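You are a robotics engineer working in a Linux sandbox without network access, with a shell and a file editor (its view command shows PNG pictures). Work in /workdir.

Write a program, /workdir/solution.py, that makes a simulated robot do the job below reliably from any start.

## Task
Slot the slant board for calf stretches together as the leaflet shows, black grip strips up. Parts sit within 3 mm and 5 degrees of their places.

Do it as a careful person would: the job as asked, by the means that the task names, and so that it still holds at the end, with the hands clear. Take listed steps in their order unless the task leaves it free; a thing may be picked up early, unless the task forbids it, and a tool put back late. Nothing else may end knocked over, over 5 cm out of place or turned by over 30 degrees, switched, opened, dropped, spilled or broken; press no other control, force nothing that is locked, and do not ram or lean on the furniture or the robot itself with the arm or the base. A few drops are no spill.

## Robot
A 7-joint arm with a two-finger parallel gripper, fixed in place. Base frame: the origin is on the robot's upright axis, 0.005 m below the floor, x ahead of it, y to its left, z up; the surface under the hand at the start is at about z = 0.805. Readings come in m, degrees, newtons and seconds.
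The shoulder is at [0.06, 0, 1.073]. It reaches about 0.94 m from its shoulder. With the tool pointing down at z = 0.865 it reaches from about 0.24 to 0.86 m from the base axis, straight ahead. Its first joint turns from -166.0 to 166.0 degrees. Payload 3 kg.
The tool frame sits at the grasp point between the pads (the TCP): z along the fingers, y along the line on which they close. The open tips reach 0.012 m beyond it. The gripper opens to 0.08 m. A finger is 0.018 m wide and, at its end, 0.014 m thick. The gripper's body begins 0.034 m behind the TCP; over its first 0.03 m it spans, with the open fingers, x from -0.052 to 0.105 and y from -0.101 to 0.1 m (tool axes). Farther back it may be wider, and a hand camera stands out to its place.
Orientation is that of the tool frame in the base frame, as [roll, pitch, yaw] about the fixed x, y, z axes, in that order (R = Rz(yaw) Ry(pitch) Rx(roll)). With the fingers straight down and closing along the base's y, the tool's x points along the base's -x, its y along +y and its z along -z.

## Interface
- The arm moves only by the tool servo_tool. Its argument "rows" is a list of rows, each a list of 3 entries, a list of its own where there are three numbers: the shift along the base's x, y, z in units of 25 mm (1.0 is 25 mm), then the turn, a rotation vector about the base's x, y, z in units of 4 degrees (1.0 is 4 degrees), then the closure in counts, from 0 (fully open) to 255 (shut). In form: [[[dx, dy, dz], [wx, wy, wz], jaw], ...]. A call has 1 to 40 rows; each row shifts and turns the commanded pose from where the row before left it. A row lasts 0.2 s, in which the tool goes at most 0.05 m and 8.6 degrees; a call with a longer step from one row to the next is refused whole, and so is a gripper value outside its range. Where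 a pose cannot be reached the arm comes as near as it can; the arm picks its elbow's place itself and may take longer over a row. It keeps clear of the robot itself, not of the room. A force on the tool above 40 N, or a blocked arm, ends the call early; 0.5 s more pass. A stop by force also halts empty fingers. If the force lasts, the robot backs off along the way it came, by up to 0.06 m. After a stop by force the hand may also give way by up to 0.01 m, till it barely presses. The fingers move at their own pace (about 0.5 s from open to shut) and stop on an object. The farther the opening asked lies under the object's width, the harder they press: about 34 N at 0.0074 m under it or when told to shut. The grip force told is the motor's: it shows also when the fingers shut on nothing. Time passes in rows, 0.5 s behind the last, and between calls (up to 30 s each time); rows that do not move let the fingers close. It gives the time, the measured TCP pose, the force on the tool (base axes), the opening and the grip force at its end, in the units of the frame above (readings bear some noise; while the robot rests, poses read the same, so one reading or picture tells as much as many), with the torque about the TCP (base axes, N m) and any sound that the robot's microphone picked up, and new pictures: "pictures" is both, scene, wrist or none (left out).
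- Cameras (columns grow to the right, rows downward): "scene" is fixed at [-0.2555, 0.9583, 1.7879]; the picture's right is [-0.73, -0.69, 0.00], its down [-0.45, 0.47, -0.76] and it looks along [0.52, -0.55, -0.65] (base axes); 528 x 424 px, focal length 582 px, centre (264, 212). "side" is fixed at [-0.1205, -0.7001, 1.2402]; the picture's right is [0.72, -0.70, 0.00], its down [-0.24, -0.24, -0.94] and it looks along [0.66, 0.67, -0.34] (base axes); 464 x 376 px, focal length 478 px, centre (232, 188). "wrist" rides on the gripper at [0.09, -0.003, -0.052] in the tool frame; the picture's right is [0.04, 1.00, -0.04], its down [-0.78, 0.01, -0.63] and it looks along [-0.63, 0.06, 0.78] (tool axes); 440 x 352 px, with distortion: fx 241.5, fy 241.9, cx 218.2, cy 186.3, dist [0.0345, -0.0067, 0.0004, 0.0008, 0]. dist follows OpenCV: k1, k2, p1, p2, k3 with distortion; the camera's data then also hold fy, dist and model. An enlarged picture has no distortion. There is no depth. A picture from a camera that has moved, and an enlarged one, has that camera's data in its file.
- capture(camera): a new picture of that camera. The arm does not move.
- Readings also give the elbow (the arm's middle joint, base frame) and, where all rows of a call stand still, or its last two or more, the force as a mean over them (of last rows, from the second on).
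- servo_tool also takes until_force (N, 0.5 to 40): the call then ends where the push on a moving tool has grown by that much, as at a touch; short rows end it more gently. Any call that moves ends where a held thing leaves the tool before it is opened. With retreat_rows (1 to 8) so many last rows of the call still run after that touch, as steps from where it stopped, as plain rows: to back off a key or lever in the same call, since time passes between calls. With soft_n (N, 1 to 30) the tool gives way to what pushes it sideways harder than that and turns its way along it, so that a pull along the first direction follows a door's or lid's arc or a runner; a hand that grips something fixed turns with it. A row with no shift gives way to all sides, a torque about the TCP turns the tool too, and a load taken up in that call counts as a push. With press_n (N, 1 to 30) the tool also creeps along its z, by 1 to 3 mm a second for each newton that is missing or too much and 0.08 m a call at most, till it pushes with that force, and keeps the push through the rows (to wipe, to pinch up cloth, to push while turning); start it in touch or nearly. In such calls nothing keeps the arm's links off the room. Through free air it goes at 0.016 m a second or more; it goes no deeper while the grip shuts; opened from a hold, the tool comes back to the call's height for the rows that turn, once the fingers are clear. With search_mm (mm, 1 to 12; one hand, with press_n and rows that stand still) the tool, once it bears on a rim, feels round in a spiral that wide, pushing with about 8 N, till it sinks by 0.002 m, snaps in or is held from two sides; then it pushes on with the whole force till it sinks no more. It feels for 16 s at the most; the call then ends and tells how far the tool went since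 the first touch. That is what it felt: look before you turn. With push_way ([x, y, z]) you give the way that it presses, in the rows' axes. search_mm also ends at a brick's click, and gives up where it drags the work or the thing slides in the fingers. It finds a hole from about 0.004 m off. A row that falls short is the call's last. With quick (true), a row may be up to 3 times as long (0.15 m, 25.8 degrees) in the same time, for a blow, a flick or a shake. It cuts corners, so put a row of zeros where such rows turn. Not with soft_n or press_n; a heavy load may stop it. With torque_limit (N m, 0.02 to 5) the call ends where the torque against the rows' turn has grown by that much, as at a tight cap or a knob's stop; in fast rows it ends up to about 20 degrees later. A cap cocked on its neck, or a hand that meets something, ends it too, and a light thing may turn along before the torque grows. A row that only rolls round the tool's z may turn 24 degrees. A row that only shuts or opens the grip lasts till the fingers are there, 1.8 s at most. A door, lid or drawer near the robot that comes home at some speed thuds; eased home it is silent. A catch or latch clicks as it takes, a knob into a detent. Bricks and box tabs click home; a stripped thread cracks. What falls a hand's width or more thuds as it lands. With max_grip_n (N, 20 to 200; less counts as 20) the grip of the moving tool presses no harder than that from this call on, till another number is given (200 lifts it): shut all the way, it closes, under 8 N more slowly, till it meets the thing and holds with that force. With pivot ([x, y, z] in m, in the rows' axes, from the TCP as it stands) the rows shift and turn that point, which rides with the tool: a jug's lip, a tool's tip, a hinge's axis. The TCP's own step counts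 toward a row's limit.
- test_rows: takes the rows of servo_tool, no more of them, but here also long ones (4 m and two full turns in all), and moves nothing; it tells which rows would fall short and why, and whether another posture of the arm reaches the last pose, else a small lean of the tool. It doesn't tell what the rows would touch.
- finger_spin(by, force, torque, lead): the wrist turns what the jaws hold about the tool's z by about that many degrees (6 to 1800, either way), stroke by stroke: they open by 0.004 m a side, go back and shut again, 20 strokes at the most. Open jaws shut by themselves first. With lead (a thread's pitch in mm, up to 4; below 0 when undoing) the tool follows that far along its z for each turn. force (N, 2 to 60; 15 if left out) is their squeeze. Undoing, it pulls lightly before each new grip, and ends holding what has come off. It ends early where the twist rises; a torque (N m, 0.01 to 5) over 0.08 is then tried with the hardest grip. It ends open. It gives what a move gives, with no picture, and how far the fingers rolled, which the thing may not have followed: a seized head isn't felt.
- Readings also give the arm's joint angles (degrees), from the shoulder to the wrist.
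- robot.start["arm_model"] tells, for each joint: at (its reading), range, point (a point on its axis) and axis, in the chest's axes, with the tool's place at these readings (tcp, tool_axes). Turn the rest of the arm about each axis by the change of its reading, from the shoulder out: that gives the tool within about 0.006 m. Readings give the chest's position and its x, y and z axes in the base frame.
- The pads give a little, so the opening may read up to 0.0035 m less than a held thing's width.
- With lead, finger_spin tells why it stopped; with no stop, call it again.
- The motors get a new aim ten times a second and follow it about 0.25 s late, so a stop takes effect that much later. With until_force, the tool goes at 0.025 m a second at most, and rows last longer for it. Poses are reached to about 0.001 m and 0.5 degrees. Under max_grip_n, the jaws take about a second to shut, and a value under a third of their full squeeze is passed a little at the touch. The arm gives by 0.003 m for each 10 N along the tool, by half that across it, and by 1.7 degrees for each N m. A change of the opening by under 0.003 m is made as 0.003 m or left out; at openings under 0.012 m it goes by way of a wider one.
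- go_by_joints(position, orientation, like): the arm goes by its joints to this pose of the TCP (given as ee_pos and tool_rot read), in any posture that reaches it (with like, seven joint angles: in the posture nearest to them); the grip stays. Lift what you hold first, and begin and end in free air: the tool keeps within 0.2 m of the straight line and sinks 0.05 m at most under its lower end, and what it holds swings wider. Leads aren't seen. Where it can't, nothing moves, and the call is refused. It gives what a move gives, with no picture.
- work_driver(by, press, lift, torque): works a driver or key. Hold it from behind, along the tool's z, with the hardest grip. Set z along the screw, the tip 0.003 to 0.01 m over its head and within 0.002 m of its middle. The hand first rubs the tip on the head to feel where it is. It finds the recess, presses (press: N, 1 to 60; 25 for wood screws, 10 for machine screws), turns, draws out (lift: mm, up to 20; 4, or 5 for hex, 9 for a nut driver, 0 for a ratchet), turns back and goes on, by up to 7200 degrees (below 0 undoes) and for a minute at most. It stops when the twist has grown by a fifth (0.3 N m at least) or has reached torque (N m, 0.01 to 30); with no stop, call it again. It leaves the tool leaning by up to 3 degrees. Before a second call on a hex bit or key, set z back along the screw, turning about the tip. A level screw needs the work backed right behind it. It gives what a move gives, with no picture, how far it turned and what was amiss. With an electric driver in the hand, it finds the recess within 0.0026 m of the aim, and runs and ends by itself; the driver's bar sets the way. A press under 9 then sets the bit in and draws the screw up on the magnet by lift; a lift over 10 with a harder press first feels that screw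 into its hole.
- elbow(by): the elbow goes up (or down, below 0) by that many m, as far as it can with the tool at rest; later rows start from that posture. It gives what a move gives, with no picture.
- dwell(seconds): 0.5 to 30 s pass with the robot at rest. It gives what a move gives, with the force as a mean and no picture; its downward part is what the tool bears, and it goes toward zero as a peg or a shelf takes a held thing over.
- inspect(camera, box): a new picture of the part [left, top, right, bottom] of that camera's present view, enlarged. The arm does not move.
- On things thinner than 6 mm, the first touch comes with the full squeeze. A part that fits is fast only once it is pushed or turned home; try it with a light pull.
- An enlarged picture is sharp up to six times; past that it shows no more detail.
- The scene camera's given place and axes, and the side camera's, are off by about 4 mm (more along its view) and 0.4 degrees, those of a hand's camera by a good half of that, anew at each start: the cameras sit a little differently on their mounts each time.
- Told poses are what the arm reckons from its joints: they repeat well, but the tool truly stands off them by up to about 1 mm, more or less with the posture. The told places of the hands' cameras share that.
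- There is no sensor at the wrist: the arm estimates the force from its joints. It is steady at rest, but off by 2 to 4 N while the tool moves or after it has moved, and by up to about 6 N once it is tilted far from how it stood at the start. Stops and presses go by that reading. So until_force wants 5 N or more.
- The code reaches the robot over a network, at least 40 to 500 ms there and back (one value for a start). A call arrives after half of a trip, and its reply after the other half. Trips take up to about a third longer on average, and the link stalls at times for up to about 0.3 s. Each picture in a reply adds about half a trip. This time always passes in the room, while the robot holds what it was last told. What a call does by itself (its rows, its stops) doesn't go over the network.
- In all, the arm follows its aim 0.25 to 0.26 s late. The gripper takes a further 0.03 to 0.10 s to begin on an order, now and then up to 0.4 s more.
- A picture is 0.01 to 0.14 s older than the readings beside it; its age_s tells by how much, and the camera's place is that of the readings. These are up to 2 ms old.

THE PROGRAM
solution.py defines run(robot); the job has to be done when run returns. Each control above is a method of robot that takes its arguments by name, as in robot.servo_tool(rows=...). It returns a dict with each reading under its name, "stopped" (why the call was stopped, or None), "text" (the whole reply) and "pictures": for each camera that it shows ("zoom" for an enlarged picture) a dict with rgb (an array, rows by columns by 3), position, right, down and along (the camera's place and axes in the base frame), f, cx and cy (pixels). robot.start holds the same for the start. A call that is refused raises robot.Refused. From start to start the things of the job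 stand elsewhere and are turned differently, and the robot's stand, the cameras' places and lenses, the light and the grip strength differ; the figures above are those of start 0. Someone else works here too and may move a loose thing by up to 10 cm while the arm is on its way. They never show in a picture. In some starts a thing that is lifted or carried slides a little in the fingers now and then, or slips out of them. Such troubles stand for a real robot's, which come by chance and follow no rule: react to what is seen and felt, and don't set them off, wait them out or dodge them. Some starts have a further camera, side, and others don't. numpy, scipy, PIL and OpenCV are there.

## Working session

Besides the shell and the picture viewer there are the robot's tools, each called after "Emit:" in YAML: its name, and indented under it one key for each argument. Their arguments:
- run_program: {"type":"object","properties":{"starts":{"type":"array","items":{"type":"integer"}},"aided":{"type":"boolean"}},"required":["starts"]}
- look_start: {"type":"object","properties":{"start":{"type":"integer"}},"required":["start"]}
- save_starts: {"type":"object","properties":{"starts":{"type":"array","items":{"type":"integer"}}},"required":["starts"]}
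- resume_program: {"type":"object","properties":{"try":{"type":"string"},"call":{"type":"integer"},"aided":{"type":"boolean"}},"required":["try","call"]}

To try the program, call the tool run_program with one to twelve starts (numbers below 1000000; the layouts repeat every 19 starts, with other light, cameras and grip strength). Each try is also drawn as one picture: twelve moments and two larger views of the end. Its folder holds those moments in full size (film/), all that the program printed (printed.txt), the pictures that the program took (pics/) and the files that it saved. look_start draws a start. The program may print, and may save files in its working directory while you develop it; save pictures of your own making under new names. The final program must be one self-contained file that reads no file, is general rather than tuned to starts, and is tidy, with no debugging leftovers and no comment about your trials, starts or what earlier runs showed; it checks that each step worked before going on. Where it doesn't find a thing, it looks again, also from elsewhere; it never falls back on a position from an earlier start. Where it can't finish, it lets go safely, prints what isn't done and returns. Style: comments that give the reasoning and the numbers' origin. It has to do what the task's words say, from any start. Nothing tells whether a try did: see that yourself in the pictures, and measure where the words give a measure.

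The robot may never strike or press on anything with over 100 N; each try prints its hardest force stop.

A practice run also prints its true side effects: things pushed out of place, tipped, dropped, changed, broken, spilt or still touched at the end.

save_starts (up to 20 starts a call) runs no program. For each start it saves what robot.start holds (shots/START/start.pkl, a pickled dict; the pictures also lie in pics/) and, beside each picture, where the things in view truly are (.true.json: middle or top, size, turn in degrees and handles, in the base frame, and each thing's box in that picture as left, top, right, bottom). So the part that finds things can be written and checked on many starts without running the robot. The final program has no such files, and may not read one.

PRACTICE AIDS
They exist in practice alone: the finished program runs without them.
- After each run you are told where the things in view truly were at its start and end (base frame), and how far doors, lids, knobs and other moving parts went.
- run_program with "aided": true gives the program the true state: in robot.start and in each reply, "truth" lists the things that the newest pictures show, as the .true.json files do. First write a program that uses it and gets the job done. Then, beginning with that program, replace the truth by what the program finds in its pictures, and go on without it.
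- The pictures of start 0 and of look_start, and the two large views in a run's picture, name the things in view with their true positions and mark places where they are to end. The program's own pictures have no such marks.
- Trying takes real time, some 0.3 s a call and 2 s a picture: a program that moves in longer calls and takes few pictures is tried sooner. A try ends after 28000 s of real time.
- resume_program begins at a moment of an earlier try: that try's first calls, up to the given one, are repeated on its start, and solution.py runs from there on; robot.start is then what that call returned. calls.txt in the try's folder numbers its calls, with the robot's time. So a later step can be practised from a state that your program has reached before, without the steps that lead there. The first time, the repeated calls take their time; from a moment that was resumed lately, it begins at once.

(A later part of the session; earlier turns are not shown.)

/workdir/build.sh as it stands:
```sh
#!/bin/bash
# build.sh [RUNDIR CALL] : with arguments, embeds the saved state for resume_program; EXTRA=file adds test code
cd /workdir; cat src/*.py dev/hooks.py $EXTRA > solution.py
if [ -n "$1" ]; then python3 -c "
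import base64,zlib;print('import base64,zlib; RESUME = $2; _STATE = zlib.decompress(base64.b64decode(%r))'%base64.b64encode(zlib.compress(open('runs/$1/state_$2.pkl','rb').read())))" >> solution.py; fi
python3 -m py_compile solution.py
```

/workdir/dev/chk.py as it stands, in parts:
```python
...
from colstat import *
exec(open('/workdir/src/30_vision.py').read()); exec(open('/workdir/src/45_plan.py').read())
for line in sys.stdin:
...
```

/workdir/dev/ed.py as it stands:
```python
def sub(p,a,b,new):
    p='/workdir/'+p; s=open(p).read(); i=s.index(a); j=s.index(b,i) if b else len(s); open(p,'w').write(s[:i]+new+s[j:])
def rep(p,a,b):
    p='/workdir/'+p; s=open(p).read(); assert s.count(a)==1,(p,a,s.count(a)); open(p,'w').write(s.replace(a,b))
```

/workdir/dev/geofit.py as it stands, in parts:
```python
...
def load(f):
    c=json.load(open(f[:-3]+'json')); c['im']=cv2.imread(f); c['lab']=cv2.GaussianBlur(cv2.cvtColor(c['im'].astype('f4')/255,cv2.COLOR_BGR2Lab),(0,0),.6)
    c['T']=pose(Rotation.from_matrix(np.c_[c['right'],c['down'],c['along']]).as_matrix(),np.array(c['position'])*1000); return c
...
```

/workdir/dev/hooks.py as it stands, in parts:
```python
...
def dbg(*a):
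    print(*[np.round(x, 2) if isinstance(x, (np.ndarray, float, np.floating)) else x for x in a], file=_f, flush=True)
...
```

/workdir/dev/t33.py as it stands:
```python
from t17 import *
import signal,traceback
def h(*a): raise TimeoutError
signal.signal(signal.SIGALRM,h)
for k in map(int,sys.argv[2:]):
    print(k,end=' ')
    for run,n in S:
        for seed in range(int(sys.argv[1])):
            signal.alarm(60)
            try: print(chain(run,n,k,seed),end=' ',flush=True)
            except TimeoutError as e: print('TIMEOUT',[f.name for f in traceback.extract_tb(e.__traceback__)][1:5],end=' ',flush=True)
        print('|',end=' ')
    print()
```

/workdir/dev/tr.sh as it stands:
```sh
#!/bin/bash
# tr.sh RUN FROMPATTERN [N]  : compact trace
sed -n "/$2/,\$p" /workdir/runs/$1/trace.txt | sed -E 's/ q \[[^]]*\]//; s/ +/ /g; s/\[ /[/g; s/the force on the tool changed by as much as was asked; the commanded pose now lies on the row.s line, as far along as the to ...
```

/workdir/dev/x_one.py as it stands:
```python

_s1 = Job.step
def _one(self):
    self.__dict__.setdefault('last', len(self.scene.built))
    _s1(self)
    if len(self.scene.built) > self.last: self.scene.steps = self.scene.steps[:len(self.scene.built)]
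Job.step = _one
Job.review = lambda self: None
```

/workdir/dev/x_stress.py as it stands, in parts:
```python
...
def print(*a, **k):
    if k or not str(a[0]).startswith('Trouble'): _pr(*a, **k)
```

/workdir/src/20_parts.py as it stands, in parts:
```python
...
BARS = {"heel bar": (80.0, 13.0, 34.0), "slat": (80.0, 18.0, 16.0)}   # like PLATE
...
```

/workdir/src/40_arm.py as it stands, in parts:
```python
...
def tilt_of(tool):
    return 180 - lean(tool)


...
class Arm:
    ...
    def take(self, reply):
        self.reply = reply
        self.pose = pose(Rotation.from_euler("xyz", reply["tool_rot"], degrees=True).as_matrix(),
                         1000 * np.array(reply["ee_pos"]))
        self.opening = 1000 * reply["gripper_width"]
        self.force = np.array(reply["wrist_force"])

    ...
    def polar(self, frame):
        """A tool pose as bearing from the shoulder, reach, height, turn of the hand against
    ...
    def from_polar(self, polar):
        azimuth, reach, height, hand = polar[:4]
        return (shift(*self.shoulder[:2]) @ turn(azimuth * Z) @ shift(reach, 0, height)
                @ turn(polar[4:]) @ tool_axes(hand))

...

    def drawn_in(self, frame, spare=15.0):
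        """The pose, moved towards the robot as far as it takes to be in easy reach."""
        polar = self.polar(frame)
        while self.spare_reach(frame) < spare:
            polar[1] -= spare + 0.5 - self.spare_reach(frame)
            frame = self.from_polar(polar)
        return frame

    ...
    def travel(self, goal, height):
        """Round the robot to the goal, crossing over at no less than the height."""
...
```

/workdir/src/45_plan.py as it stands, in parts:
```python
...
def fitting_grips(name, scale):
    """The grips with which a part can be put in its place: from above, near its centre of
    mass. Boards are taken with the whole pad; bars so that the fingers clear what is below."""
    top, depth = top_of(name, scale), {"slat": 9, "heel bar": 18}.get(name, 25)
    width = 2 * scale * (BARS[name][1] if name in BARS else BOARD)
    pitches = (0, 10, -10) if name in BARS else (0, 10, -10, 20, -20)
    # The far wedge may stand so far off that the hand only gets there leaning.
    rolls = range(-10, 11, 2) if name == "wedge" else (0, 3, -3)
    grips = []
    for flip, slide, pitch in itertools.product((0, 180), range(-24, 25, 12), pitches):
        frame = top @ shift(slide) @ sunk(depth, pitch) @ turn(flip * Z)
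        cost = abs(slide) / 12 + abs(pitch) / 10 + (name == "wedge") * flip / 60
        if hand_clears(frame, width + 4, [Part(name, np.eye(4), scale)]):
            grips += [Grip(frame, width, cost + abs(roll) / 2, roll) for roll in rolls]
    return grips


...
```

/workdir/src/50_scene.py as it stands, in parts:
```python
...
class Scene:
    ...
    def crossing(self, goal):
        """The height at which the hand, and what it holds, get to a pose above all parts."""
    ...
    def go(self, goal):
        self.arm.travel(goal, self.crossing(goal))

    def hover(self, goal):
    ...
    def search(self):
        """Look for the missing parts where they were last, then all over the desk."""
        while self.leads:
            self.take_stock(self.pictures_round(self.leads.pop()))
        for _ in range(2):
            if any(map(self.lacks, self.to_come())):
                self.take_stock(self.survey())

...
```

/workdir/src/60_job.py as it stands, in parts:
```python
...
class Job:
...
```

View /workdir/pics/a.png

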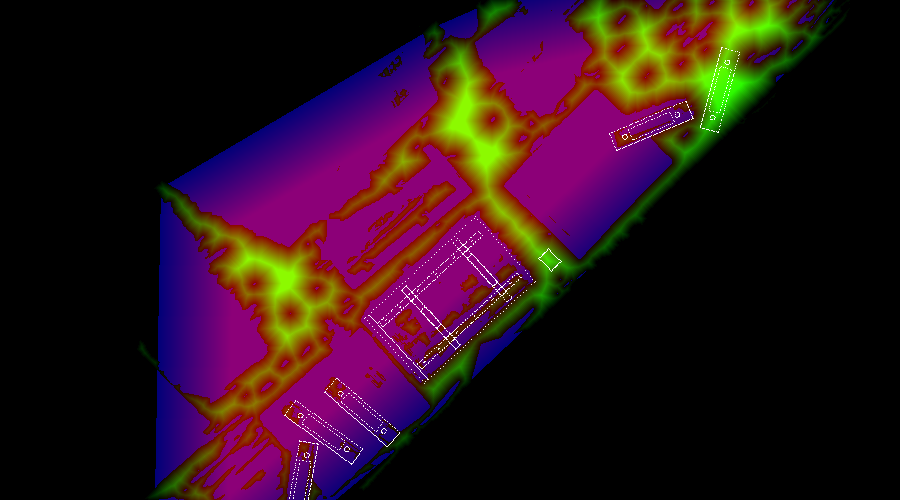

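```bash
cd /workdir/dev; cat > /tmp/e.py <<'EOF'
from ed import *
rep('src/45_plan.py','''    pitches = (0, 10, -10) if name in BARS else (0, 10, -10, 20, -20)
''','''    most = {"slat": 10, "heel bar": 40}.get(name, 20)
    pitches = range(-most, most + 1, 10)
''')
EOF
PYTHONPATH=. python3 /tmp/e.py; python3 t33.py 2 4; cd ..; grep -E "^(grip|DRAG|TROUBLE|lowered|found)" runs/030_start114/trace.txt | tr -s ' ' | cut -c1-230;  grep -E "^(grip heel|=====)" runs/028_start116/trace.txt | grep heel | tr -s ' ' | cut -c1-230
```

```text
4 2>10(2) 0>(0) | 0>(0) 0>(0) | 2>s1(5) 2>s1(0) | 0>s(1) 2>s10(2) | 2>s10(4) 2>1s0(1) | 2>1(2) 0>(0) | 0>s(2) 2>s1(2) | 0>(0) 2>1(2) | 
found slat False 0.81 [533.38 -44.93 814.39] [ 0. 0.05 -1. ] 754
DRAG slat [533.45 -45.64 813.32] [-39.49 -6.38 0. ] [ -2.87 577.16 827.68 122.87 16.8 10.86 0. ]
DRAG slat [487.48 -53.39 814.27] [147.22 -85. 0. ] [ -7.1 430.89 837.58 -112.9 27.64 -11.67 0. ]
TROUBLE the slat is not where it was seen
found slat False 0.77 [512.39 -58.7 812.94] [-0.01 0.04 -1. ] 789
DRAG slat [512.56 -59.14 813.46] [-29.71 -4.17 0. ] [ -4.58 557.66 828.35 -10.42 5.42 29.51 0. ]
grip slat [ 64.78 -0. 13.2 -180. -0. -0. ] roll 0.0 w 37.9 53.9 443.02 [-11.56 359.38 818.39 19.26 0.5 0.13 0. ] (array([ 539., -412., 890.]), array([1., 0., 0.]))
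lowered [ 0.19 -0.08 -0.2 ] [ 0.25 -0.12 8.04]
TROUBLE the desk is not where the slat was to be set down
lowered [ 0.15 -0.18 0.1 ] [ 0.56 0.36 -0.27]
grip slat [ 24. -0. -4.38 0. -10. -0. ] roll 0 w 37.9 53.9 156.61 [-44.59 601.14 913.28 90.09 -79.94 -0.1 0. ] None
lowered [ 0.32 -0.25 7.76 0.32 0.18 7.58] aim 6.02 stop 6.32 9.0
===== heel bar 4 569 cpu 157
===== heel bar 4 held 603 cpu 165
===== heel bar 4 613 cpu 176
grip heel bar [ 0. -0. 6. 0. 0. 0.] roll 0 w 27.63 43.63 145.83 [ 8.92 660.38 837.39 21.27 -0.07 0.02 0. ] None
===== heel bar 4 held 622 cpu 176
===== heel bar 4 626 cpu 176
grip heel bar [ 7.99 -5.73 18.06 -89.44 -11.77 11.77] roll 0.0 w 36.13 52.13 218.56 [ 19.93 628.8 841.71 -32.68 -7.91 -12.76 0. ] (array([ 853., -185., 883.]), array([1., 0., 0.]))
===== heel bar 4 650 cpu 198
grip heel bar [-32.01 -5.73 18.06 -89.44 11.77 -11.77] roll 0.0 w 36.13 46.13 95.81 [ 18.06 662.79 841.94 -30.84 7.96 12.73 0. ] (array([ 853., -185., 883.]), array([-1., 0., 0.]))
===== heel bar 4 held 671 cpu 220
===== heel bar 4 678 cpu 220
grip heel bar [-24. 0. 4.62 15.69 0. 179.32] roll 0 w 27.63 43.63 96.75 [-12.46 804.18 907.74 132.14 -59.3 -53.58 0. ] None
===== heel bar 4 held 688 cpu 221
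===== heel bar 4 707 cpu 221
```

```bash
cd /workdir; cat dev/x_one.py > /tmp/x.py; cat >> /tmp/x.py <<'EOF'
_fg = fitting_grips
def fitting_grips(name, scale): return [g for g in _fg(name, scale) if name != 'heel bar' or tilt_of(g.frame) > 35]
EOF
EXTRA=/tmp/x.py ./build.sh 028_start116 678
```

```text
(no output)
```

Emit:
resume_program:
  try: "028_start116"
  call: 678
  aided: true

```text
start 116: the program ran to its end; ended at 1470 s after 31 calls; force stops 0; side effects: sb heel was dropped, not set down; sb rib low was dropped, not set down; picture: runs/031_start116/film.png
truly, at the start (base frame, m): base plate middle [0.459, 0.376, 0.809], turned -50.0 degrees; low cross rib middle [0.635, 0.239, 0.84], turned 122.0 degrees; tall cross rib middle [0.672, 0.181, 0.86], turned 122.0 degrees; wedge side middle [0.597, 0.496, 0.878], turned 126.0 degrees; wedge side middle [0.657, 0.54, 0.878], turned 126.0 degrees; heel bar middle [0.713, 0.102, 0.825], turned -60.0 degrees; tread slat middle [0.131, 0.733, 0.812], turned -91.0 degrees; tread slat middle [0.231, 0.647, 0.815], turned 157.0 degrees; tread slat middle [0.308, 0.617, 0.815], turned 146.0 degrees; tread slat middle [0.331, 0.553, 0.815], turned 142.0 degrees; tread slat middle [0.746, -0.018, 0.813], turned 54.0 degrees; tread board middle [0.274, 0.632, 0.802], turned -44.0 degrees
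truly, at the end (base frame, m): base plate middle [0.453, 0.374, 0.809], turned -53.0 degrees; low cross rib middle [0.421, 0.417, 0.837], turned 127.0 degrees; tall cross rib middle [0.508, 0.302, 0.858], turned 127.0 degrees; wedge side middle [0.406, 0.339, 0.89], turned -52.0 degrees; wedge side middle [0.5, 0.409, 0.891], turned -52.0 degrees; heel bar middle [0.374, 0.476, 0.878], turned -53.0 degrees; tread slat middle [0.131, 0.733, 0.812], turned -91.0 degrees; tread slat middle [0.231, 0.647, 0.815], turned 157.0 degrees; tread slat middle [0.308, 0.617, 0.815], turned 146.0 degrees; tread slat middle [0.893, -0.145, 0.807], turned -120.0 degrees; tread slat middle [0.746, -0.018, 0.813], turned 54.0 degrees; tread board middle [0.274, 0.632, 0.802], turned -44.0 degrees; wedge board middle [0.627, 0.518, 0.811], turned -54.0 degrees; yoga block middle [0.403, 0.865, 0.836], turned -9.0 degrees
truly, parts that move: middle bench drawer slides from 0 (shut) to 360 (open) mm: 0 at the start, 0 to 0 on the way, 0 at the end; add key slides from 0 (shut) to 2 (open) mm: -0 at the start, -0 to -0 on the way, -0 at the end; start key slides from 0 (shut) to 2 (open) mm: -0 at the start, -0 to -0 on the way, -0 at the end; clear key slides from 0 (shut) to 2 (open) mm: -0 at the start, -0 to -0 on the way, -0 at the end; right bench drawer slides from 0 (shut) to 360 (open) mm: 0 at the start, 0 to 0 on the way, 0 at the end
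The slant board is put together.
```

```bash
cd /workdir; grep -vE "^ +#" runs/031_start116/trace.txt | tr -s ' ' | cut -c1-200 | head -40; EXTRA=dev/x_one.py ./build.sh 028_start116 903
```

```text
===== heel bar 4 678 cpu 1
track heel bar 0.93 [-0.19 0.61 0.52 0.29 -0.02 0.04] [680, 682]
grip heel bar [-24. -0. 3.02 61.56 0. 169.14] roll 0 w 27.63 43.63 89.3 [-12.38 803.1 907.63 132.1 -37.11 -33.47 0. ] None
track heel bar 0.94 [ 0.51 -0.07 0.48 -0.07 -0.04 0.22] [684]
===== heel bar 4 held 687 cpu 2
hold 0.91 [0.91] [-0. 0.24 -0.07 -0. -0.06 -0.01] [689]
build 0.83 [ 0.62 -1.05 -0. 0. -0. 0.04] [691, 693]
 wedge 0.72 [-1.19 -0.22 0.97 -0.1 -0.03 -0.13]
 wedge 0.9 [-0.14 -0.03 0.76 0.06 -0.07 0.04]
hold 0.88 [0.91, 0.87, 0.82] [-0.26 -0.14 0.11 0.01 0.14 -0.04] [696, 697, 698]
settled [ 0.09 0.28 14.2 0.09 -0.21 14.17] aim 14.25 stop 0.0 0.0
stirred [ 0.77 0.8 10.56 0.77 0.3 10.53] aim 10.75 stop 0.0 0.0
lowered [-0.08 0.72 0.21 -0.08 0.23 0.18] aim 0.19 stop 0.0 0.0
===== heel bar 4 704 cpu 3
build 0.72 [-0.06 0.76 0.17 -0. 0. 0.06] [706, 708]
 wedge 0.99 [-1.29 -0.22 1.07 -0.12 -0.04 0.01]
 wedge 0.93 [ 0.18 -0.18 0.96 -0.02 -0.11 -0.01]
 heel bar 0.96 [-0.31 0.58 0.44 0.24 0.18 -0.97]
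real 1424.72 cpu 2.92
```

Emit:
resume_program:
  try: "028_start116"
  call: 903
  aided: true

```text
start 116: the program ran to its end; ended at 2011 s after 115 calls; force stops 0; side effects: sb tread was dropped, not set down; sb heel was dropped, not set down; sb rib low was dropped, not set down; picture: runs/032_start116/film.png
truly, at the start (base frame, m): base plate middle [0.459, 0.376, 0.809], turned -50.0 degrees; low cross rib middle [0.635, 0.239, 0.84], turned 122.0 degrees; tall cross rib middle [0.672, 0.181, 0.86], turned 122.0 degrees; wedge side middle [0.597, 0.496, 0.878], turned 126.0 degrees; wedge side middle [0.657, 0.54, 0.878], turned 126.0 degrees; heel bar middle [0.713, 0.102, 0.825], turned -60.0 degrees; tread slat middle [0.131, 0.733, 0.812], turned -91.0 degrees; tread slat middle [0.231, 0.647, 0.815], turned 157.0 degrees; tread slat middle [0.308, 0.617, 0.815], turned 146.0 degrees; tread slat middle [0.331, 0.553, 0.815], turned 142.0 degrees; tread slat middle [0.746, -0.018, 0.813], turned 54.0 degrees; tread board middle [0.274, 0.632, 0.802], turned -44.0 degrees
truly, at the end (base frame, m): base plate middle [0.453, 0.375, 0.809], turned -53.0 degrees; low cross rib middle [0.421, 0.417, 0.837], turned 127.0 degrees; tall cross rib middle [0.508, 0.303, 0.858], turned 127.0 degrees; wedge side middle [0.406, 0.34, 0.89], turned -52.0 degrees; wedge side middle [0.5, 0.41, 0.89], turned -53.0 degrees; heel bar middle [0.388, 0.514, 0.833], turned 113.0 degrees; tread slat middle [0.131, 0.733, 0.812], turned -91.0 degrees; tread slat middle [0.429, 0.406, 0.907], turned 127.0 degrees; tread slat middle [0.401, 0.443, 0.884], turned 127.0 degrees; tread slat middle [0.893, -0.145, 0.807], turned -120.0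 degrees; tread slat middle [0.598, 0.266, 0.817], turned 56.0 degrees; rib board middle [0.693, 0.149, 0.81], turned -58.0 degrees; add key middle [0.842, 0.233, 0.857], slid to -0.0 (shut 0.0, open 0.002); wedge board middle [0.627, 0.518, 0.811], turned -54.0 degrees; start key middle [0.868, 0.202, 0.857], slid to -0.0 (shut 0.0, open 0.002); hold timer middle [0.863, 0.198, 0.827], turned -50.0 degrees
truly, parts that move: right bench drawer slides from 0 (shut) to 360 (open) mm: 0 at the start, 0 to 0 on the way, 0 at the end; clear key slides from 0 (shut) to 2 (open) mm: -0 at the start, -0 to -0 on the way, -0 at the end; start key slides from 0 (shut) to 2 (open) mm: -0 at the start, -0 to -0 on the way, -0 at the end; middle bench drawer slides from 0 (shut) to 360 (open) mm: 0 at the start, 0 to 0 on the way, 0 at the end; left bench drawer slides from 0 (shut) to 360 (open) mm: 0 at the start, 0 to 0 on the way, 0 at the end; add key slides from 0 (shut) to 2 (open) mm: -0 at the start, -0 to -0 on the way, -0 at the end
Trouble: the arm was stopped on its way.
Trouble: the base plate has moved.
Trouble: the part has slipped out of the fingers.
Trouble: the arm was stopped on its way.
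Trouble: the arm was stopped on its way.
Trouble: the arm was stopped on its way.
Trouble: the arm was stopped on its way.
Trouble: the arm was stopped on its way.
Trouble: the arm was stopped on its way.
Trouble: the arm was stopped on its way.
Not done. Still to be put in: slat
```

```bash
cd /workdir; tr -s ' ' < runs/032_start116/trace.txt | sed 's/; the commanded pose is now the measured one//' | grep -B3 -A1 TROUBLE | cut -c1-250 | head -70
```

```text
===== slat 9 903 cpu 1
 #904 t1763 8 [ 442.1 328.4 1179.8] F [1.0, 0.2, 0.3] w 80.0 0.1 q [ 48 -2 -7 103 0 90 0] lag [0. 0. 0.] [-0. -0. -0.]
TROUBLE the arm was stopped on its way
 #905 t1765 3 [ 442.3 328.4 1179.8] F [1.0, 0.2, 0.4] w 80.0 0.0 q [ 48 -2 -7 103 0 91 0] lag [0.2 0. 0. ] [-0. -0. -0.]
--
found build 0.17 [ 181.14 2.86 -0.31 -0.01 0.01 -178.03]
found build 0.18 [ 177.34 46.36 0.6 -0.01 0.01 -170.65]
found build 0.11 [200.96 -3.53 0.48 0.01 -0.01 179.86]
TROUBLE the base plate has moved
 #953 t1850 3 [ 408.8 448.1 1164.2] F [0.7, -0.4, -1.3] w 37.4 26.3 q [ 69 24 -23 71 6 114 -4] lag [ 0. 0.6 -0.3] [-0. -0.2 0.1]
--
hold 0.8 [0.8] [ 0.22 -0. -0.6 0. -0.04 -0.01] [955]
 #956 t1855 3 [ 496.2 318.5 1034.1] F [0.4, -0.5, 1.6] w 37.4 26.1 q [ 68 2 -27 121 -21 60 16] lag [-0. 0.2 -0. ] [-0.2 0.2 0.1]
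 #958 t1857 5 [ 541.4 257.6 1061.6] F [1.0, -0.3, 2.5] w 0.0 21.3 q [ 63 0 -30 120 -23 60 8] heard: thud stopped in row 5: the held thing left the tool
TROUBLE the part has slipped out of the fingers
 #959 t1858 3 [ 541.4 257.6 1061.7] F [1.0, -0.4, 2.9] w 0.0 20.6 q [ 63 0 -30 120 -23 60 8] lag [0. 0. 0.1] [-0.1 -0.1 0. ]
--
 #982 t1945 23 [675.4 277.8 991. ] F [0.8, 0.2, 2.0] w 0.0 21.3 q [163 -67 -98 70 -64 105 8] lag [ 0.4 0.9 -0.8] [-0.2 0.2 0.2]
 #983 t1946 0 {'by': 0.2} [675.5 278.1 991.5] F [1.5, -0.2, 0.8] w 0.0 21.3 q [ 163 -64 -103 71 -59 102 6] out of reach, approached as far as the arm can: row 1
 #985 t1948 8 [ 634.9 320.5 1008.1] F [0.6, 0.5, -0.6] w 0.0 20.5 q [163 -72 -88 75 -69 109 16] out of reach, approached as far as the arm can: row 4 (row 4: joint 1 at its end (1 is at the shoulder); short by 0.012 m and 0.0 degrees) lag [0. 0. 0.] 
TROUBLE the arm was stopped on its way
 #986 t1949 3 [ 634.9 320.6 1008.1] F [0.5, 0.6, -0.4] w 0.0 21.5 q [163 -72 -88 75 -69 110 16] lag [0. 0.1 0. ] [-0. 0.1 0.1]
--
 #987 t1955 6 [675. 277.2 991.4] F [0.7, -0.1, 1.8] w 80.0 0.1 q [161 -73 -91 71 -70 108 10] lag [-0. 0.3 -0.4] [ 0.4 0.1 -0.3]
 #988 t1956 0 {'by': 0.2} [675. 277.2 991.8] F [0.6, 0.4, 0.5] w 80.0 0.0 q [ 163 -62 -105 71 -56 100 6] out of reach, approached as far as the arm can: row 1
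 #990 t1958 8 [ 634. 321.2 1007.7] F [1.6, 0.8, 1.4] w 80.0 0.0 q [163 -68 -92 75 -64 106 15] out of reach, approached as far as the arm can: row 4 (row 4: joint 1 at its end (1 is at the shoulder); short by 0.011 m and 0.0 degrees) lag [0. 0. 0.] [-
TROUBLE the arm was stopped on its way
 #991 t1959 3 [ 634.1 321.2 1007.7] F [1.7, 0.7, 1.4] w 80.0 0.1 q [163 -68 -92 75 -64 106 15] lag [0.1 0. 0. ] [ 0.1 0.2 -0.1]
--
 #992 t1965 6 [675.1 276.7 991.8] F [0.5, 0.6, 2.0] w 80.0 0.1 q [162 -69 -95 71 -66 106 9] lag [ 0.1 -0.2 -0. ] [-0.1 0. -0.2]
 #993 t1966 0 {'by': 0.2} [675.2 276.6 992. ] F [0.7, -0.2, 2.3] w 80.0 0.0 q [ 163 -63 -104 71 -58 101 6] out of reach, approached as far as the arm can: row 1
 #995 t1968 8 [ 635. 320.1 1007.4] F [1.0, -0.9, 0.8] w 80.0 0.1 q [163 -68 -93 75 -64 106 15] out of reach, approached as far as the arm can: row 4 (row 4: joint 1 at its end (1 is at the shoulder); short by 0.012 m and 0.0 degrees) lag [0. 0. 0.] [
TROUBLE the arm was stopped on its way
 #996 t1969 3 [ 635. 320.2 1007.2] F [1.0, -0.8, 0.8] w 80.0 0.2 q [163 -68 -93 75 -64 106 15] lag [ 0. 0.1 -0.2] [0. 0.1 0.1]
--
 #997 t1975 6 [675.6 277.4 991.9] F [0.9, -0.1, 2.0] w 80.0 0.0 q [162 -69 -95 71 -66 106 8] lag [0.6 0.5 0.1] [0.1 0.1 0.2]
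 #998 t1976 0 {'by': 0.2} [675.5 277.3 992. ] F [0.4, -1.3, 0.7] w 80.0 0.1 q [ 163 -62 -105 71 -56 100 6] out of reach, approached as far as the arm can: row 1
 #1000 t1978 8 [ 632.3 323.2 1008.1] F [0.3, -0.9, 1.2] w 80.0 0.2 q [163 -72 -89 75 -68 109 17] out of reach, approached as far as the arm can: row 4 (row 4: joint 1 at its end (1 is at the shoulder); short by 0.009 m and 0.0 degrees) lag [0. 0. 0.]
TROUBLE the arm was stopped on its way
 #1001 t1979 3 [ 632.3 323. 1007.8] F [0.3, -1.0, 1.4] w 80.0 0.1 q [163 -72 -89 75 -68 109 16] lag [ 0. -0.2 -0.3] [0.1 0.2 0. ]
--
 #1002 t1985 6 [674.8 276.7 991.1] F [0.0, -1.0, 1.8] w 80.0 0.0 q [162 -72 -91 71 -70 108 9] lag [-0.2 -0.2 -0.7] [ 0.1 -0. 0.1]
 #1003 t1986 0 {'by': 0.2} [675.1 276.1 991.5] F [-0.1, -0.3, 0.1] w 80.0 0.0 q [ 163 -62 -105 72 -57 100 6] out of reach, approached as far as the arm can: row 1
 #1005 t1988 8 [ 634.7 320.3 1007.7] F [1.0, -1.0, 1.1] w 80.0 0.0 q [163 -68 -93 75 -64 106 15] out of reach, approached as far as the arm can: row 4 (row 4: joint 1 at its end (1 is at the shoulder); short by 0.012 m and 0.0 degrees) lag [0. 0. 0.]
TROUBLE the arm was stopped on its way
 #1006 t1989 3 [ 634.8 320.2 1007.8] F [1.0, -0.8, 1.0] w 80.0 0.1 q [163 -68 -93 75 -64 106 15] lag [ 0.1 -0.1 0.1] [ 0.1 0.1 -0. ]
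--
 #1007 t1995 6 [675.3 277.1 991.6] F [0.6, 0.3, 0.2] w 80.0 0.0 q [162 -69 -96 71 -66 105 8] lag [ 0.3 0.2 -0.2] [ 0.1 -0.1 0.2]
 #1008 t1996 0 {'by': 0.2} [675.1 277.1 991.6] F [0.9, 0.3, -0.1] w 80.0 0.1 q [162 -68 -96 71 -65 105 8] out of reach, approached as far as the arm can: row 1
 #1010 t1998 8 [ 639.1 316.6 1007.8] F [0.5, -2.2, 1.2] w 80.0 0.1 q [163 -72 -89 74 -69 109 15] out of reach, approached as far as the arm can: row 4 (row 4: joint 1 at its end (1 is at the shoulder); short by 0.017 m and 0.0 degrees) lag [0. 0. 0.]
TROUBLE the arm was stopped on its way
 #1011 t1999 3 [ 639.3 316.3 1007.7] F [0.5, -2.2, 1.3] w 80.0 0.1 q [163 -72 -89 74 -69 109 15] lag [ 0.2 -0.3 -0.1] [-0. -0. 0.1]
--
 #1012 t2005 6 [674.8 276.3 991.9] F [0.0, -0.2, 0.8] w 80.0 0.1 q [161 -72 -91 71 -70 108 10] lag [-0.2 -0.6 0.1] [ 0.1 -0.1 -0.3]
 #1013 t2006 0 {'by': 0.2} [675. 276.4 991.6] F [-0.6, -1.2, 0.3] w 80.0 0.0 q [ 163 -62 -105 72 -57 100 6] out of reach, approached as far as the arm can: row 1
 #1015 t2007 8 [ 638. 317.8 1007.9] F [0.0, 0.5, 0.9] w 80.0 0.1 q [163 -72 -89 74 -68 109 15] out of reach, approached as far as the arm can: row 4 (row 4: joint 1 at its end (1 is at the shoulder); short by 0.016 m and 0.0 degrees) lag [0. 0. 0.] [
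TROUBLE the arm was stopped on its way
 #1016 t2009 3 [ 638.1 317.6 1007.8] F [0.1, 0.4, 1.1] w 80.0 0.1 q [163 -72 -89 74 -68 109 16] lag [ 0.1 -0.2 -0.1] [ 0.1 0.1 -0.5]
```

```bash
cd /workdir; dev/tr.sh 032_start116 '#958 ' 22 150; cat > /tmp/q.py <<'EOF'
import re,glob,numpy as np
for f in sorted(glob.glob('/workdir/runs/0[12]*/trace.txt')):
    Q=[]
    for l in open(f):
        m=re.search(r'#(\d+) .*?\[([^\]]*)\] F .* q \[([^\]]*)\]',l)
        if m:
            p=np.array(m[2].split(),float); q=np.array(m[3].split(),float); Q.append([int(m[1]),q[0]-np.degrees(np.arctan2(p[1],p[0]-60)),*q])
    if Q:
        Q=np.array(Q); k=abs(Q[:,4]).argmax(); print(f.split('/')[-2][:12],Q[k].astype(int)[[0,1,2,3,4]],(abs(Q[:,4])>60).sum(),end=' | ')
EOF
python3 /tmp/q.py; python3 -c "
import pickle,numpy as np
s=pickle.load(open('/workdir/shots/0/start.pkl','rb')); print(s['arm_model'])"
```

```text
 #958 t1857 5 [541.4 257.6 1061.6] F [1.0, -0.3, 2.5] w 0.0 21.3 heard: thud stopped in row 5: the held thing left the tool; the commanded pose is now
TROUBLE the part has slipped out of the fingers
 #959 t1858 3 [541.4 257.6 1061.7] F [1.0, -0.4, 2.9] w 0.0 20.6 lag [0. 0. 0.1] [-0.1 -0.1 0. ]
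 #960 t1859 2 [541.4 257.6 1061.7] F [1.0, -0.3, 2.9] w 10.1 0.1 lag [0. 0. 0.1] [-0.1 -0.1 0. ]
===== slat 9 960 cpu 21
 #961 t1861 7 [471.2 299.9 1165.7] F [-0.3, -0.1, 0.7] w 79.8 0.1 lag [-0.3 0.6 -0. ] [-0. 0. 0.]
 #963 t1863 6 [548.4 353.6 1164.4] F [0.4, 0.8, -0.7] w 79.8 0.1 lag [-0.3 -0.5 -0.2] [-0.1 0.1 0.1]
 #965 t1866 9 [536.9 177.2 1166. ] F [-0.1, -1.0, -0.1] w 79.8 0.0 lag [-0. -0.3 0.3] [-0.1 0.1 0.2]
 #967 t1868 6 [625.7 209.6 1164.9] F [0.5, 0.9, -0.3] w 79.8 0.2 lag [-0.3 0.1 0.3] [0. -0.1 0.2]
found slat False 0.73 [547.93 240.48 820.04] [0.02 -0.81 0.59] 962
 #969 t1887 6 [567.5 153.9 1139.2] F [-0.3, -0.7, 0.4] w 79.8 0.0 lag [0.4 -0.2 -0.4] [-0.3 0.2 -0.1]
 #971 t1890 8 [485.4 319.1 1139.8] F [-0.4, -0.9, 0.5] w 79.8 0.0 lag [-0.4 -0. 0.2] [0.2 -0.2 -0.2]
close look slat 0.8 970
 #973 t1907 19 [548.8 237.2 991.4] F [1.1, -1.1, 1.7] w 79.8 0.0 lag [0.2 0.1 -0.4] [-0.2 -0.1 -0.2]
 #975 t1909 8 [442.5 205.8 991.7] F [-0.3, -0.6, 2.7] w 79.8 0.1 lag [-0.2 -0.2 -0.1] [-0.1 -0. -0.3]
track slat 0.73 [-0.08 -0.26 0.14 -0.44 -0.14 -0.07] [974, 976]
DRAG slat [547.78 240.29 820.98] [40.07 29.9 0. ] [23.75 440.65 835.87 81.25 29.65 -4.57 0. ]
 #977 t1926 21 [469.4 155.6 874.4] F [0.1, 0.1, 2.7] w 0.0 21.1 lag [-0. -0.2 -0.4] [-0. -0. -0.]
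 #978 t1927 0 {'by': 0.2} [469.5 155.3 874.4] F [0.4, -0.2, 2.2] w 0.0 21.1 out of reach, approached as far as the arm can: row 1
 #979 t1931 15 {'until_force': 6} [463.8 177.6 835.1] F [0.6, 0.0, 2.8] w 0.0 21.2 lag [0.2 0.1 -0.8] [-0. -0. -0.1]
 #980 t1934 13 {'until_force': 9} [511.5 213.4 838.5] F [-0.8, -2.5, 2.6] w 0.0 21.2 lag [-0.2 0. 0.6] [0.2 0.1 -0. ]
 #981 t1936 5 [517.1 192.4 877.5] F [-1.3, 0.7, 1.5] w 0.0 20.9 lag [-0.3 0.9 0.1] [-0.3 -0.1 -0. ]
010_start1 [ 29  20 -26  30 -34] 0 | 010_start5 [ 29  27  -5  33 -44] 0 | 011_start5 [ 53  41  31   4 -45] 0 | 011_start8 [  9  39  20   3 -41] 0 | 012_start5 [155  89 109  43 -94] 5 | 012_start8 [  9  39  20   2 -41] 0 | 013_start16 [ 11 -23  56  27  35] 0 | 013_start5 [ 401  105  108   26 -115] 36 | 013_start9 [327  29 -15  24 -35] 0 | 014_start9 [219 -20  19  24  19] 0 | 015_start14 [338 -21  69  38  33] 0 | 015_start16 [379 -34  32  23  41] 0 | 015_start4 [  1 -62  17 -25  49] 0 | 016_start0 [ 11 -24  56  27  37] 0 | 016_start11 [ 11  32  13  32 -53] 0 | 016_start3 [ 11 -24  56  28  37] 0 | 017_start0 [ 11 -25  55  27  37] 0 | 017_start11 [ 11  32  13  32 -53] 0 | 017_start3 [ 11 -24  56  28  38] 0 | 018_start12 [ 11  23   4  28 -38] 0 | 018_start15 [ 53  30 -20  33 -49] 0 | 018_start18 [ 11  27   7  29 -43] 0 | 018_start21 [ 11 -18  62  24  26] 0 | 018_start22 [ 53  59  46   4 -62] 1 | 018_start25 [ 11 -27  53  27  40] 0 | 018_start26 [ 28  54  63 -24 -51] 0 | 018_start30 [533 -38  48  28  54] 0 | 018_start32 [105  57  86   0 -59] 0 | 019_start0 [245 -36 -19  14  38] 0 | 019_start16 [ 11 -23  56  27  35] 0 | 019_start3 [ 11 -24  56  28  37] 0 | 019_start9 [ 11 -23  57  26  34] 0 | 020_start21 [347 -31  54  34  42] 0 | 020_start30 [346 -43  46   7  47] 0 | 020_start32 [ 11  29  10  32 -51] 0 | 020_start39 [287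  38 -19  37 -56] 0 | 020_start43 [206 -39  17   6  41] 0 | 020_start46 [301 -37  51  25  39] 0 | 020_start48 [357 -34  60  31  44] 0 | 020_start55 [281 -45  19   7  42] 0 | 021_start26 [ 44  57  66 -26 -53] 0 | 021_start39 [ 11  26   6  27 -41] 0 | 022_start39 [ 54  31 -18  26 -46] 0 | 022_start58 [ 53  34 -15  29 -51] 0 | 022_start61 [ 11 -24  56  26  35] 0 | 022_start64 [ 28  53  61 -22 -50] 0 | 022_start67 [374 -29  65  28  38] 0 | 022_start70 [ 11  30  11  30 -49] 0 | 022_start73 [ 27  52  61 -17 -50] 0 | 022_start75 [474  38  41  30 -50] 0 | 023_start73 [ 27  52  61 -18 -50] 0 | 024_start100 [726  93  46 -29 -98] 48 | 024_start101 [343 -76 -34   4  79] 6 | 024_start102 [ 28  55  63 -26 -52] 0 | 024_start103 [ 53  26  17  30 -43] 0 | 024_start104 [ 542  -59 -101   -1   60] 0 | 024_start105 [ 11  28   9  29 -46] 0 | 025_start102 [340  24 -31  33 -30] 0 | 026_start102 [397 -42 -15 -35  46] 0 | 027_start106 [358 -48  24  20  49] 0 | 027_start107 [303 -40  48  38  53] 0 | 027_start108 [1128   38   30   13  -43] 0 | 027_start109 [ 11  29   9  32 -51] 0 | 027_start110 [ 11 -26  53  29  42] 0 | 027_start111 [ 28  53  60 -17 -51] 0 | 028_start112 [ 11  33  13  33 -56] 0 | 028_start113 [319 -52  10  10  49] 0 | 028_start114 [ 55  25 -17  36 -44] 0 | 028_start115 [633  55   5  47 -58] 0 | 028_start116 [487 -69 -25  -2  74] 2 | 028_start117 [125  43  41  48 -63] 1 | {'at': [-6.04, -22.22, -19.63, 138.38, -8.18, 62.91, -20.55], 'range': [[-164.0, 164.0], [-99.0, 99.0], [-164.0, 164.0], [6.0, 174.0], [-164.0, 164.0], [-33.0, 179.0], [-209.0, 119.0]], 'point': [[0.06, 0.0, 0.0], [0.06, 0.0, 0.0], [-0.0588, 0.0126, 0.2925], [0.0098, -0.0226, 0.3219], [0.3606, -0.1667, 0.2197], [0.3606, -0.1667, 0.2197], [0.4429, -0.1975, 0.1127]], 'axis': [[0.0, 0.0, 1.0], [0.1052, 0.9945, 0.0], [-0.3761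, 0.0398, 0.9257], [0.4084, 0.9039, 0.1271], [0.8336, -0.3126, -0.4555], [0.3513, 0.9363, 0.0005], [0.0, 0.0005, -1.0]], 'slides': [False, False, False, False, False, False, False], 'tcp': [0.4429, -0.1975, 0.0127], 'tool_axes': [[-1.0, 0.0002, 0.0], [0.0002, 1.0, 0.0005], [0.0, 0.0005, -1.0]]}
```

```bash
cd /workdir; tr -s ' ' < runs/032_start116/trace.txt | grep -E '#9(7[1-9]|8[0-3])' | sed -E 's/F \[.*q /q /' | cut -c1-90; echo; tr -s ' ' < runs/024_start100/trace.txt | grep -E "#(69[0-9]|7[0-9][0-9]) " | sed -E 's/F \[.*q /q /' | cut -c1-90 | awk 'NR%3==0' | head -24
```

```text
 #971 t1890 8 [ 485.4 319.1 1139.8] q [ 63 4 -28 100 4 89 7] lag [-0.4 -0. 0.2] [ 0.2 -0.2
 #973 t1907 19 [548.8 237.2 991.4] q [ 61 7 -32 122 -13 55 -69] lag [ 0.2 0.1 -0.4] [-0.2 
 #975 t1909 8 [442.5 205.8 991.7] q [ 61 -12 -28 142 -24 55 -56] lag [-0.2 -0.2 -0.1] [-0.
 #977 t1926 21 [469.4 155.6 874.4] q [ 117 -19 -106 148 23 30 -114] lag [-0. -0.2 -0.4] [-
 #978 t1927 0 {'by': 0.2} [469.5 155.3 874.4] q [ 121 -15 -109 147 29 32 -118] out of reac
 #979 t1931 15 {'until_force': 6} [463.8 177.6 835.1] q [ 134 -23 -119 147 24 23 -115] lag
 #980 t1934 13 {'until_force': 9} [511.5 213.4 838.5] q [ 144 -29 -127 138 17 25 -107] lag
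 #981 t1936 5 [517.1 192.4 877.5] q [ 137 -22 -121 138 21 32 -109] lag [-0.3 0.9 0.1] [-0.
 #982 t1945 23 [675.4 277.8 991. ] q [163 -67 -98 70 -64 105 8] lag [ 0.4 0.9 -0.8] [-0.2 
 #983 t1946 0 {'by': 0.2} [675.5 278.1 991.5] q [ 163 -64 -103 71 -59 102 6] out of reach,

 #695 t1236 6 [ 424.1 444.5 1206.4] q [39 11 12 81 -2 98 1] lag [ 0. -0.6 -0.3] [0.2 0.1 0
 #701 t1243 6 [ 655.9 159.7 1210.4] q [ 16 27 -2 57 0 112 0] lag [-0.3 0.6 0.3] [-0.2 -0.1
 #707 t1250 8 [ 494.3 -166.2 1207.3] q [ -2 -9 -16 107 -2 94 2] lag [-0.7 0.4 0.6] [-0.1 0
 #713 t1257 6 [ 515.2 -482.2 1201. ] q [-26 31 -32 57 15 101 -6] lag [-0.1 0.2 0.5] [0. 0.
 #719 t1299 32 [ 499.2 -368.6 1048.7] q [ -21 0 -18 127 0 38 -179] lag [ 0.5 -0.2 -0.1] [ 
 #724 t1306 0 {'by': 0.2} [ 434. -409.3 1039.3] q [ 45 -28 -96 152 -6 -32 -207] out of rea
 #728 t1309 3 [ 435.2 -410.1 1036.1] q [ 46 -29 -98 152 -6 -32 -208] lag [-38.2 5.2 136.8]
 #731 t1321 7 [ 365.2 -444. 1295.9] q [-24 -6 -29 93 -2 87 1] lag [-37.4 4.8 137.2] [-13.4
 #737 t1328 5 [ 531.9 -385.9 1219.7] q [-22 24 -24 62 9 109 -4] lag [-16.1 1.8 58.9] [-4.3
 #743 t1351 14 [ 698.9 -237.4 1004. ] q [ -7 36 -17 75 9 81 -8] lag [-6.6 1. 24.1] [-0.8 -
 #749 t1359 6 [ 627.3 -319.1 1125.7] q [-15 30 -21 67 10 97 0] lag [-2.8 1. 9.6] [-0.6 -0.
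 #755 t1366 6 [ 588. -171.6 1211.1] q [ -3 7 -15 86 1 97 0] lag [-1.3 0.4 4.4] [-0.3 -0.5 
 #761 t1372 8 [ 691.1 171.2 1203.5] q [ 14 26 0 60 0 100 0] lag [-0.2 0.3 1.6] [ 0.5 -0.2 
 #767 t1379 8 [ 515.4 446.5 1208. ] q [ 39 27 8 58 -3 106 2] lag [-0.1 -0.3 1.3] [ 0.1 -0.
 #773 t1385 5 [ 428.6 668.5 1154.8] q [52 35 14 58 -9 75 4] lag [-0.5 0.1 0. ] [ 0.1 0.2 -
 #779 t1423 9 [433.4 797.5 943.6] q [ 57 60 13 55 -14 33 1] lag [ 0.8 -0.1 0.9] [-0.1 -0.2
 #785 t1432 10 [464.7 781.2 935.8] q [ 58 60 8 56 -14 32 11] lag [-0. 0.2 0.2] [ 0. -0.1 0
 #791 t1440 6 [ 424.3 444.8 1207.1] q [41 11 10 81 -1 99 1] lag [ 0.2 -0.3 0.4] [0.1 0.1 0
 #797 t1447 6 [ 656.4 159. 1210.5] q [ 17 27 -4 56 1 112 0] lag [ 0.2 -0.1 0.4] [-0.1 0.1 
```

```bash
cd /workdir/dev; cat > /tmp/e.py <<'EOF'
from ed import *
rep('src/40_arm.py','''    def drawn_in(self''','''    def unwind(self, height):
        """While the upper arm stands upright, joints 1 and 3 can wind up against each other
        until the first is at its end. A move by the joints undoes that. It is made at a reach
        of 480 mm, where the upper arm is upright again, and high up, for the hand may sink."""
        if abs(self.reply["joint angles"][2]) > 80:
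            azimuth = self.polar(self.aim)[0]
            self.travel(self.from_polar(np.r_[azimuth, 480, height + 100, np.zeros(4)]), height)
            self.take(self.robot.go_by_joints(
                position=self.reply["ee_pos"], orientation=self.reply["tool_rot"],
                like=[float(azimuth), 0, 0, *self.reply["joint angles"][3:]]))
            self.aim = self.pose

    def drawn_in(self''')
rep('src/50_scene.py','''        self.arm.travel(goal, self.crossing(goal))
''','''        self.arm.unwind(self.crossing(goal))
        self.arm.travel(goal, self.crossing(goal))
''')
EOF
PYTHONPATH=. python3 /tmp/e.py; cd ..; cat > /tmp/x.py <<'EOF'
_s1 = Job.step
def _one(self):
    _s1(self); self.scene.steps = self.scene.steps[:len(self.scene.built)]
Job.step = _one
Job.review = lambda self: None
EOF
EXTRA=/tmp/x.py ./build.sh 032_start116 981
```

```text
(no output)
```

Emit:
resume_program:
  try: "032_start116"
  call: 981
  aided: true

```text
start 116: the program crashed; ended at 2049 s after 62 calls; force stops 0; side effects: sb tread is still touched; sb heel was dropped, not set down; sb rib low was dropped, not set down; picture: runs/033_start116/film.png
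truly, at the start (base frame, m): base plate middle [0.459, 0.376, 0.809], turned -50.0 degrees; low cross rib middle [0.635, 0.239, 0.84], turned 122.0 degrees; tall cross rib middle [0.672, 0.181, 0.86], turned 122.0 degrees; wedge side middle [0.597, 0.496, 0.878], turned 126.0 degrees; wedge side middle [0.657, 0.54, 0.878], turned 126.0 degrees; heel bar middle [0.713, 0.102, 0.825], turned -60.0 degrees; tread slat middle [0.131, 0.733, 0.812], turned -91.0 degrees; tread slat middle [0.231, 0.647, 0.815], turned 157.0 degrees; tread slat middle [0.308, 0.617, 0.815], turned 146.0 degrees; tread slat middle [0.331, 0.553, 0.815], turned 142.0 degrees; tread slat middle [0.746, -0.018, 0.813], turned 54.0 degrees; tread board middle [0.274, 0.632, 0.802], turned -44.0 degrees
truly, at the end (base frame, m): base plate middle [0.453, 0.374, 0.809], turned -53.0 degrees; low cross rib middle [0.421, 0.417, 0.837], turned 127.0 degrees; tall cross rib middle [0.508, 0.302, 0.858], turned 127.0 degrees; wedge side middle [0.406, 0.339, 0.89], turned -53.0 degrees; wedge side middle [0.5, 0.409, 0.89], turned -53.0 degrees; heel bar middle [0.388, 0.514, 0.833], turned 113.0 degrees; tread slat middle [0.131, 0.733, 0.812], turned -91.0 degrees; tread slat middle [0.429, 0.406, 0.907], turned 127.0 degrees; tread slat middle [0.401, 0.443, 0.884], turned 127.0 degrees; tread slat middle [0.893, -0.145, 0.807], turned -120.0 degrees; tread slat middle [0.645, 0.106, 0.845], turned 104.0 degrees; rib board middle [0.692, 0.149, 0.81], turned -58.0 degrees; add key middle [0.842, 0.233, 0.857], slid to -0.0 (shut 0.0, open 0.002); hold timer middle [0.863, 0.198, 0.827], turned -50.0 degrees; start key middle [0.868, 0.202, 0.857], slid to -0.0 (shut 0.0, open 0.002);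 clear key middle [0.894, 0.172, 0.857], slid to -0.0 (shut 0.0, open 0.002)
truly, parts that move: add key slides from 0 (shut) to 2 (open) mm: -0 at the start, -0 to -0 on the way, -0 at the end; start key slides from 0 (shut) to 2 (open) mm: -0 at the start, -0 to -0 on the way, -0 at the end; middle bench drawer slides from 0 (shut) to 360 (open) mm: 0 at the start, 0 to 0 on the way, 0 at the end; clear key slides from 0 (shut) to 2 (open) mm: -0 at the start, -0 to -0 on the way, -0 at the end
Trouble: the arm was stopped on its way.
Trouble: the slat is not where it was seen.
Trouble: the fingers met something at the slat.
Trouble: the fingers met something at the slat.
Traceback (most recent call last):
  File "solution.py", line 2462, in run
    try: _run(spy)
         ~~~~^^^^^
  File "solution.py", line 2390, in run
    job.leave()
    ~~~~~~~~~^^
  File "solution.py", line 2381, in leave
    self.attempt(lambda: scene.held and action())
    ~~~~~~~~~~~~^^^^^^^^^^^^^^^^^^^^^^^^^^^^^^^^^
  File "solution.py", line 2356, in attempt
    action()
    ~~~~~~^^
  File "solution.py", line 2381, in <lambda>
    self.attempt(lambda: scene.held and action())
                                        ~~~~~~^^
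  File "solution.py", line 2196, in put_aside
    spot = self.planner.spot_for(part, grip, up)
  File "solution.py", line 1924, in spot_for
    and self.opening_for(placed, grip, obstacles) and self.can_go_on(placed, obstacles)):
                                                      ~~~~~~~~~~~~~~^^^^^^^^^^^^^^^^^^^
  File "solution.py", line 1895, in can_go_on
    return any(self.moves(part, obstacles, left - 1)) if left else self.fitting_move(part, obstacles)
                                                                   ~~~~~~~~~~~~~~~~~^^^^^^^^^^^^^^^^^
  File "solution.py", line 1861, in fitting_move
    due = part.name == self.scene.to_come()[0].name
                       ~~~~~~~~~~~~~~~~~~~~^^^
IndexError: list index out of range
```

```bash
cd /workdir; tr -s ' ' < runs/033_start116/trace.txt | sed -E 's/F \[.*q /q /' | cut -c1-170 | head -30
```

```text
===== slat 9 981 cpu 1
 #982 t1946 23 [756.8 116.8 991.9] q [ 20 43 -18 65 16 85 -4] lag [0. 0. 0.] [-0. -0. 0.]
TROUBLE the arm was stopped on its way
 #983 t1947 3 [756.9 116.7 992.1] q [ 20 43 -18 65 16 85 -4] lag [ 0.1 -0.1 0.2] [ 0. -0.1 0. ]
 #984 t1949 6 [ 766.3 114.9 1035.4] q [ 17 45 -18 55 15 93 -3] lag [-0.3 -0.1 -0.4] [ 0. -0.1 0. ]
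===== slat 9 984 cpu 7
 #985 t1956 12 [675.1 276.8 992.1] q [ 33 36 -11 76 1 82 -21] lag [ 0.1 -0.1 0.3] [ 0.3 -0. 0. ]
 #987 t1958 8 [597.8 355.3 992.8] q [ 40 30 -8 85 1 79 -11] lag [-0.1 -0.6 1. ] [ 0.3 -0.1 0. ]
track slat 0.16 [2.96 0.97 0.5 6.29 3.92 3.35] [986, 988]
TROUBLE the slat is not where it was seen
 #989 t1960 3 [597.8 355.3 992.9] q [ 40 30 -8 85 1 79 -11] lag [-0.1 -0.4 0.8] [ 0.3 0. -0. ]
 #990 t1962 6 [ 605.6 363.2 1035.8] q [ 42 31 -10 78 2 85 -12] lag [-0.6 -0.6 0.2] [ 0.3 0. -0. ]
===== slat 9 990 cpu 11
 #991 t1964 7 [ 540.9 343.6 1166. ] q [ 44 14 -10 84 2 93 -1] lag [-0.7 -0.9 0.3] [-0.2 -0.1 0. ]
 #993 t1965 4 [ 575.4 368.5 1167.9] q [ 41 31 -9 56 4 110 -1] lag [-0.1 0.2 -0.6] [-0. -0.1 0. ]
 #995 t1968 7 [ 606.2 220.7 1166. ] q [ 34 14 -15 84 3 93 -1] lag [0.2 0.2 0.3] [-0. 0. -0.1]
 #997 t1969 4 [ 644.5 235.9 1168. ] q [ 30 31 -14 57 6 110 -2] lag [-0. 0.3 -0.5] [-0.2 0.2 0. ]
found slat True 0.78 [645.62 106.71 815.25] 14.29 0.16 992
 #999 t1974 11 [671.8 62.1 986.7] q [ 24 26 -21 94 6 76 -12] lag [ 0. -0.5 -0.4] [-0.1 0.1 -0.1]
 #1001 t1976 8 [644.4 169.9 987.2] q [ 30 24 -17 95 7 75 -2] lag [-0.1 0.3 0.1] [-0.1 -0. -0.1]
track slat 0.96 [0.07 0.11 0.85 0.17 0.05 0.11] [1000, 1002]
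grip slat [ 0. 0. -3. 0. 0. 180.] roll 0 w 38.25 54.25 210.07 [ 10.35 595.04 827.6 4.05 0.02 0.13 0. ] None
 #1003 t1980 16 [646. 107. 872.3] q [ 28 25 -18 117 12 39 -12] lag [ 0.2 0.1 -0.3] [0.2 0.1 0.1]
track slat 0.9 [ 0. 0.07 -0.15 -0.01 -0.02 -0.02] [1004]
 #1005 t1984 10 {'until_force': 9} [646.1 107. 833.8] q [ 26 29 -16 116 14 35 -13] stopped in row 10: the force on the tool changed by as much as was asked; the commanded
 #1006 t1984 1 [646. 107.1 834.6] q [ 26 29 -16 116 14 35 -13] lag [-0.1 0.1 -0.2] [-0.1 -0. 0. ]
TROUBLE the fingers met something at the slat
 #1007 t1986 3 [646. 107. 834.6] q [ 26 29 -16 116 14 35 -13] lag [-0.1 0. -0.2] [-0.1 -0. 0. ]
 #1008 t1987 6 [645.7 106.8 879.3] q [ 27 24 -17 117 11 40 -12] lag [-0.6 -0. -0.5] [-0.1 -0. 0. ]
===== slat 9 1008 cpu 13
```

```bash
cd /workdir; cat > /tmp/x.py <<'EOF'
def work(self):
    arm, scene = self.arm, self.scene
    for az, reach, like in ((25, 420, [150, -25, -125, 120, 20, 60, -10]), (20, 640, [160, -65, -100, 70, -60, 105, 8]), (-30, 400, [-140, -25, 110, 130, -20, 60, 10])):
        arm.travel(arm.from_polar(np.r_[az, reach, 1120, 0, 0, 0, 0]), 1120)
        arm.take(arm.robot.go_by_joints(position=arm.reply["ee_pos"], orientation=arm.reply["tool_rot"], like=like)); arm.aim = arm.pose
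        dbg('wound')
        scene.go(arm.from_polar(np.r_[az + 10, 650, 1050, 0, 0, 0, 0]))
    return True
Job.work = work
EOF
EXTRA=/tmp/x.py ./build.sh
```

```text
(no output)
```

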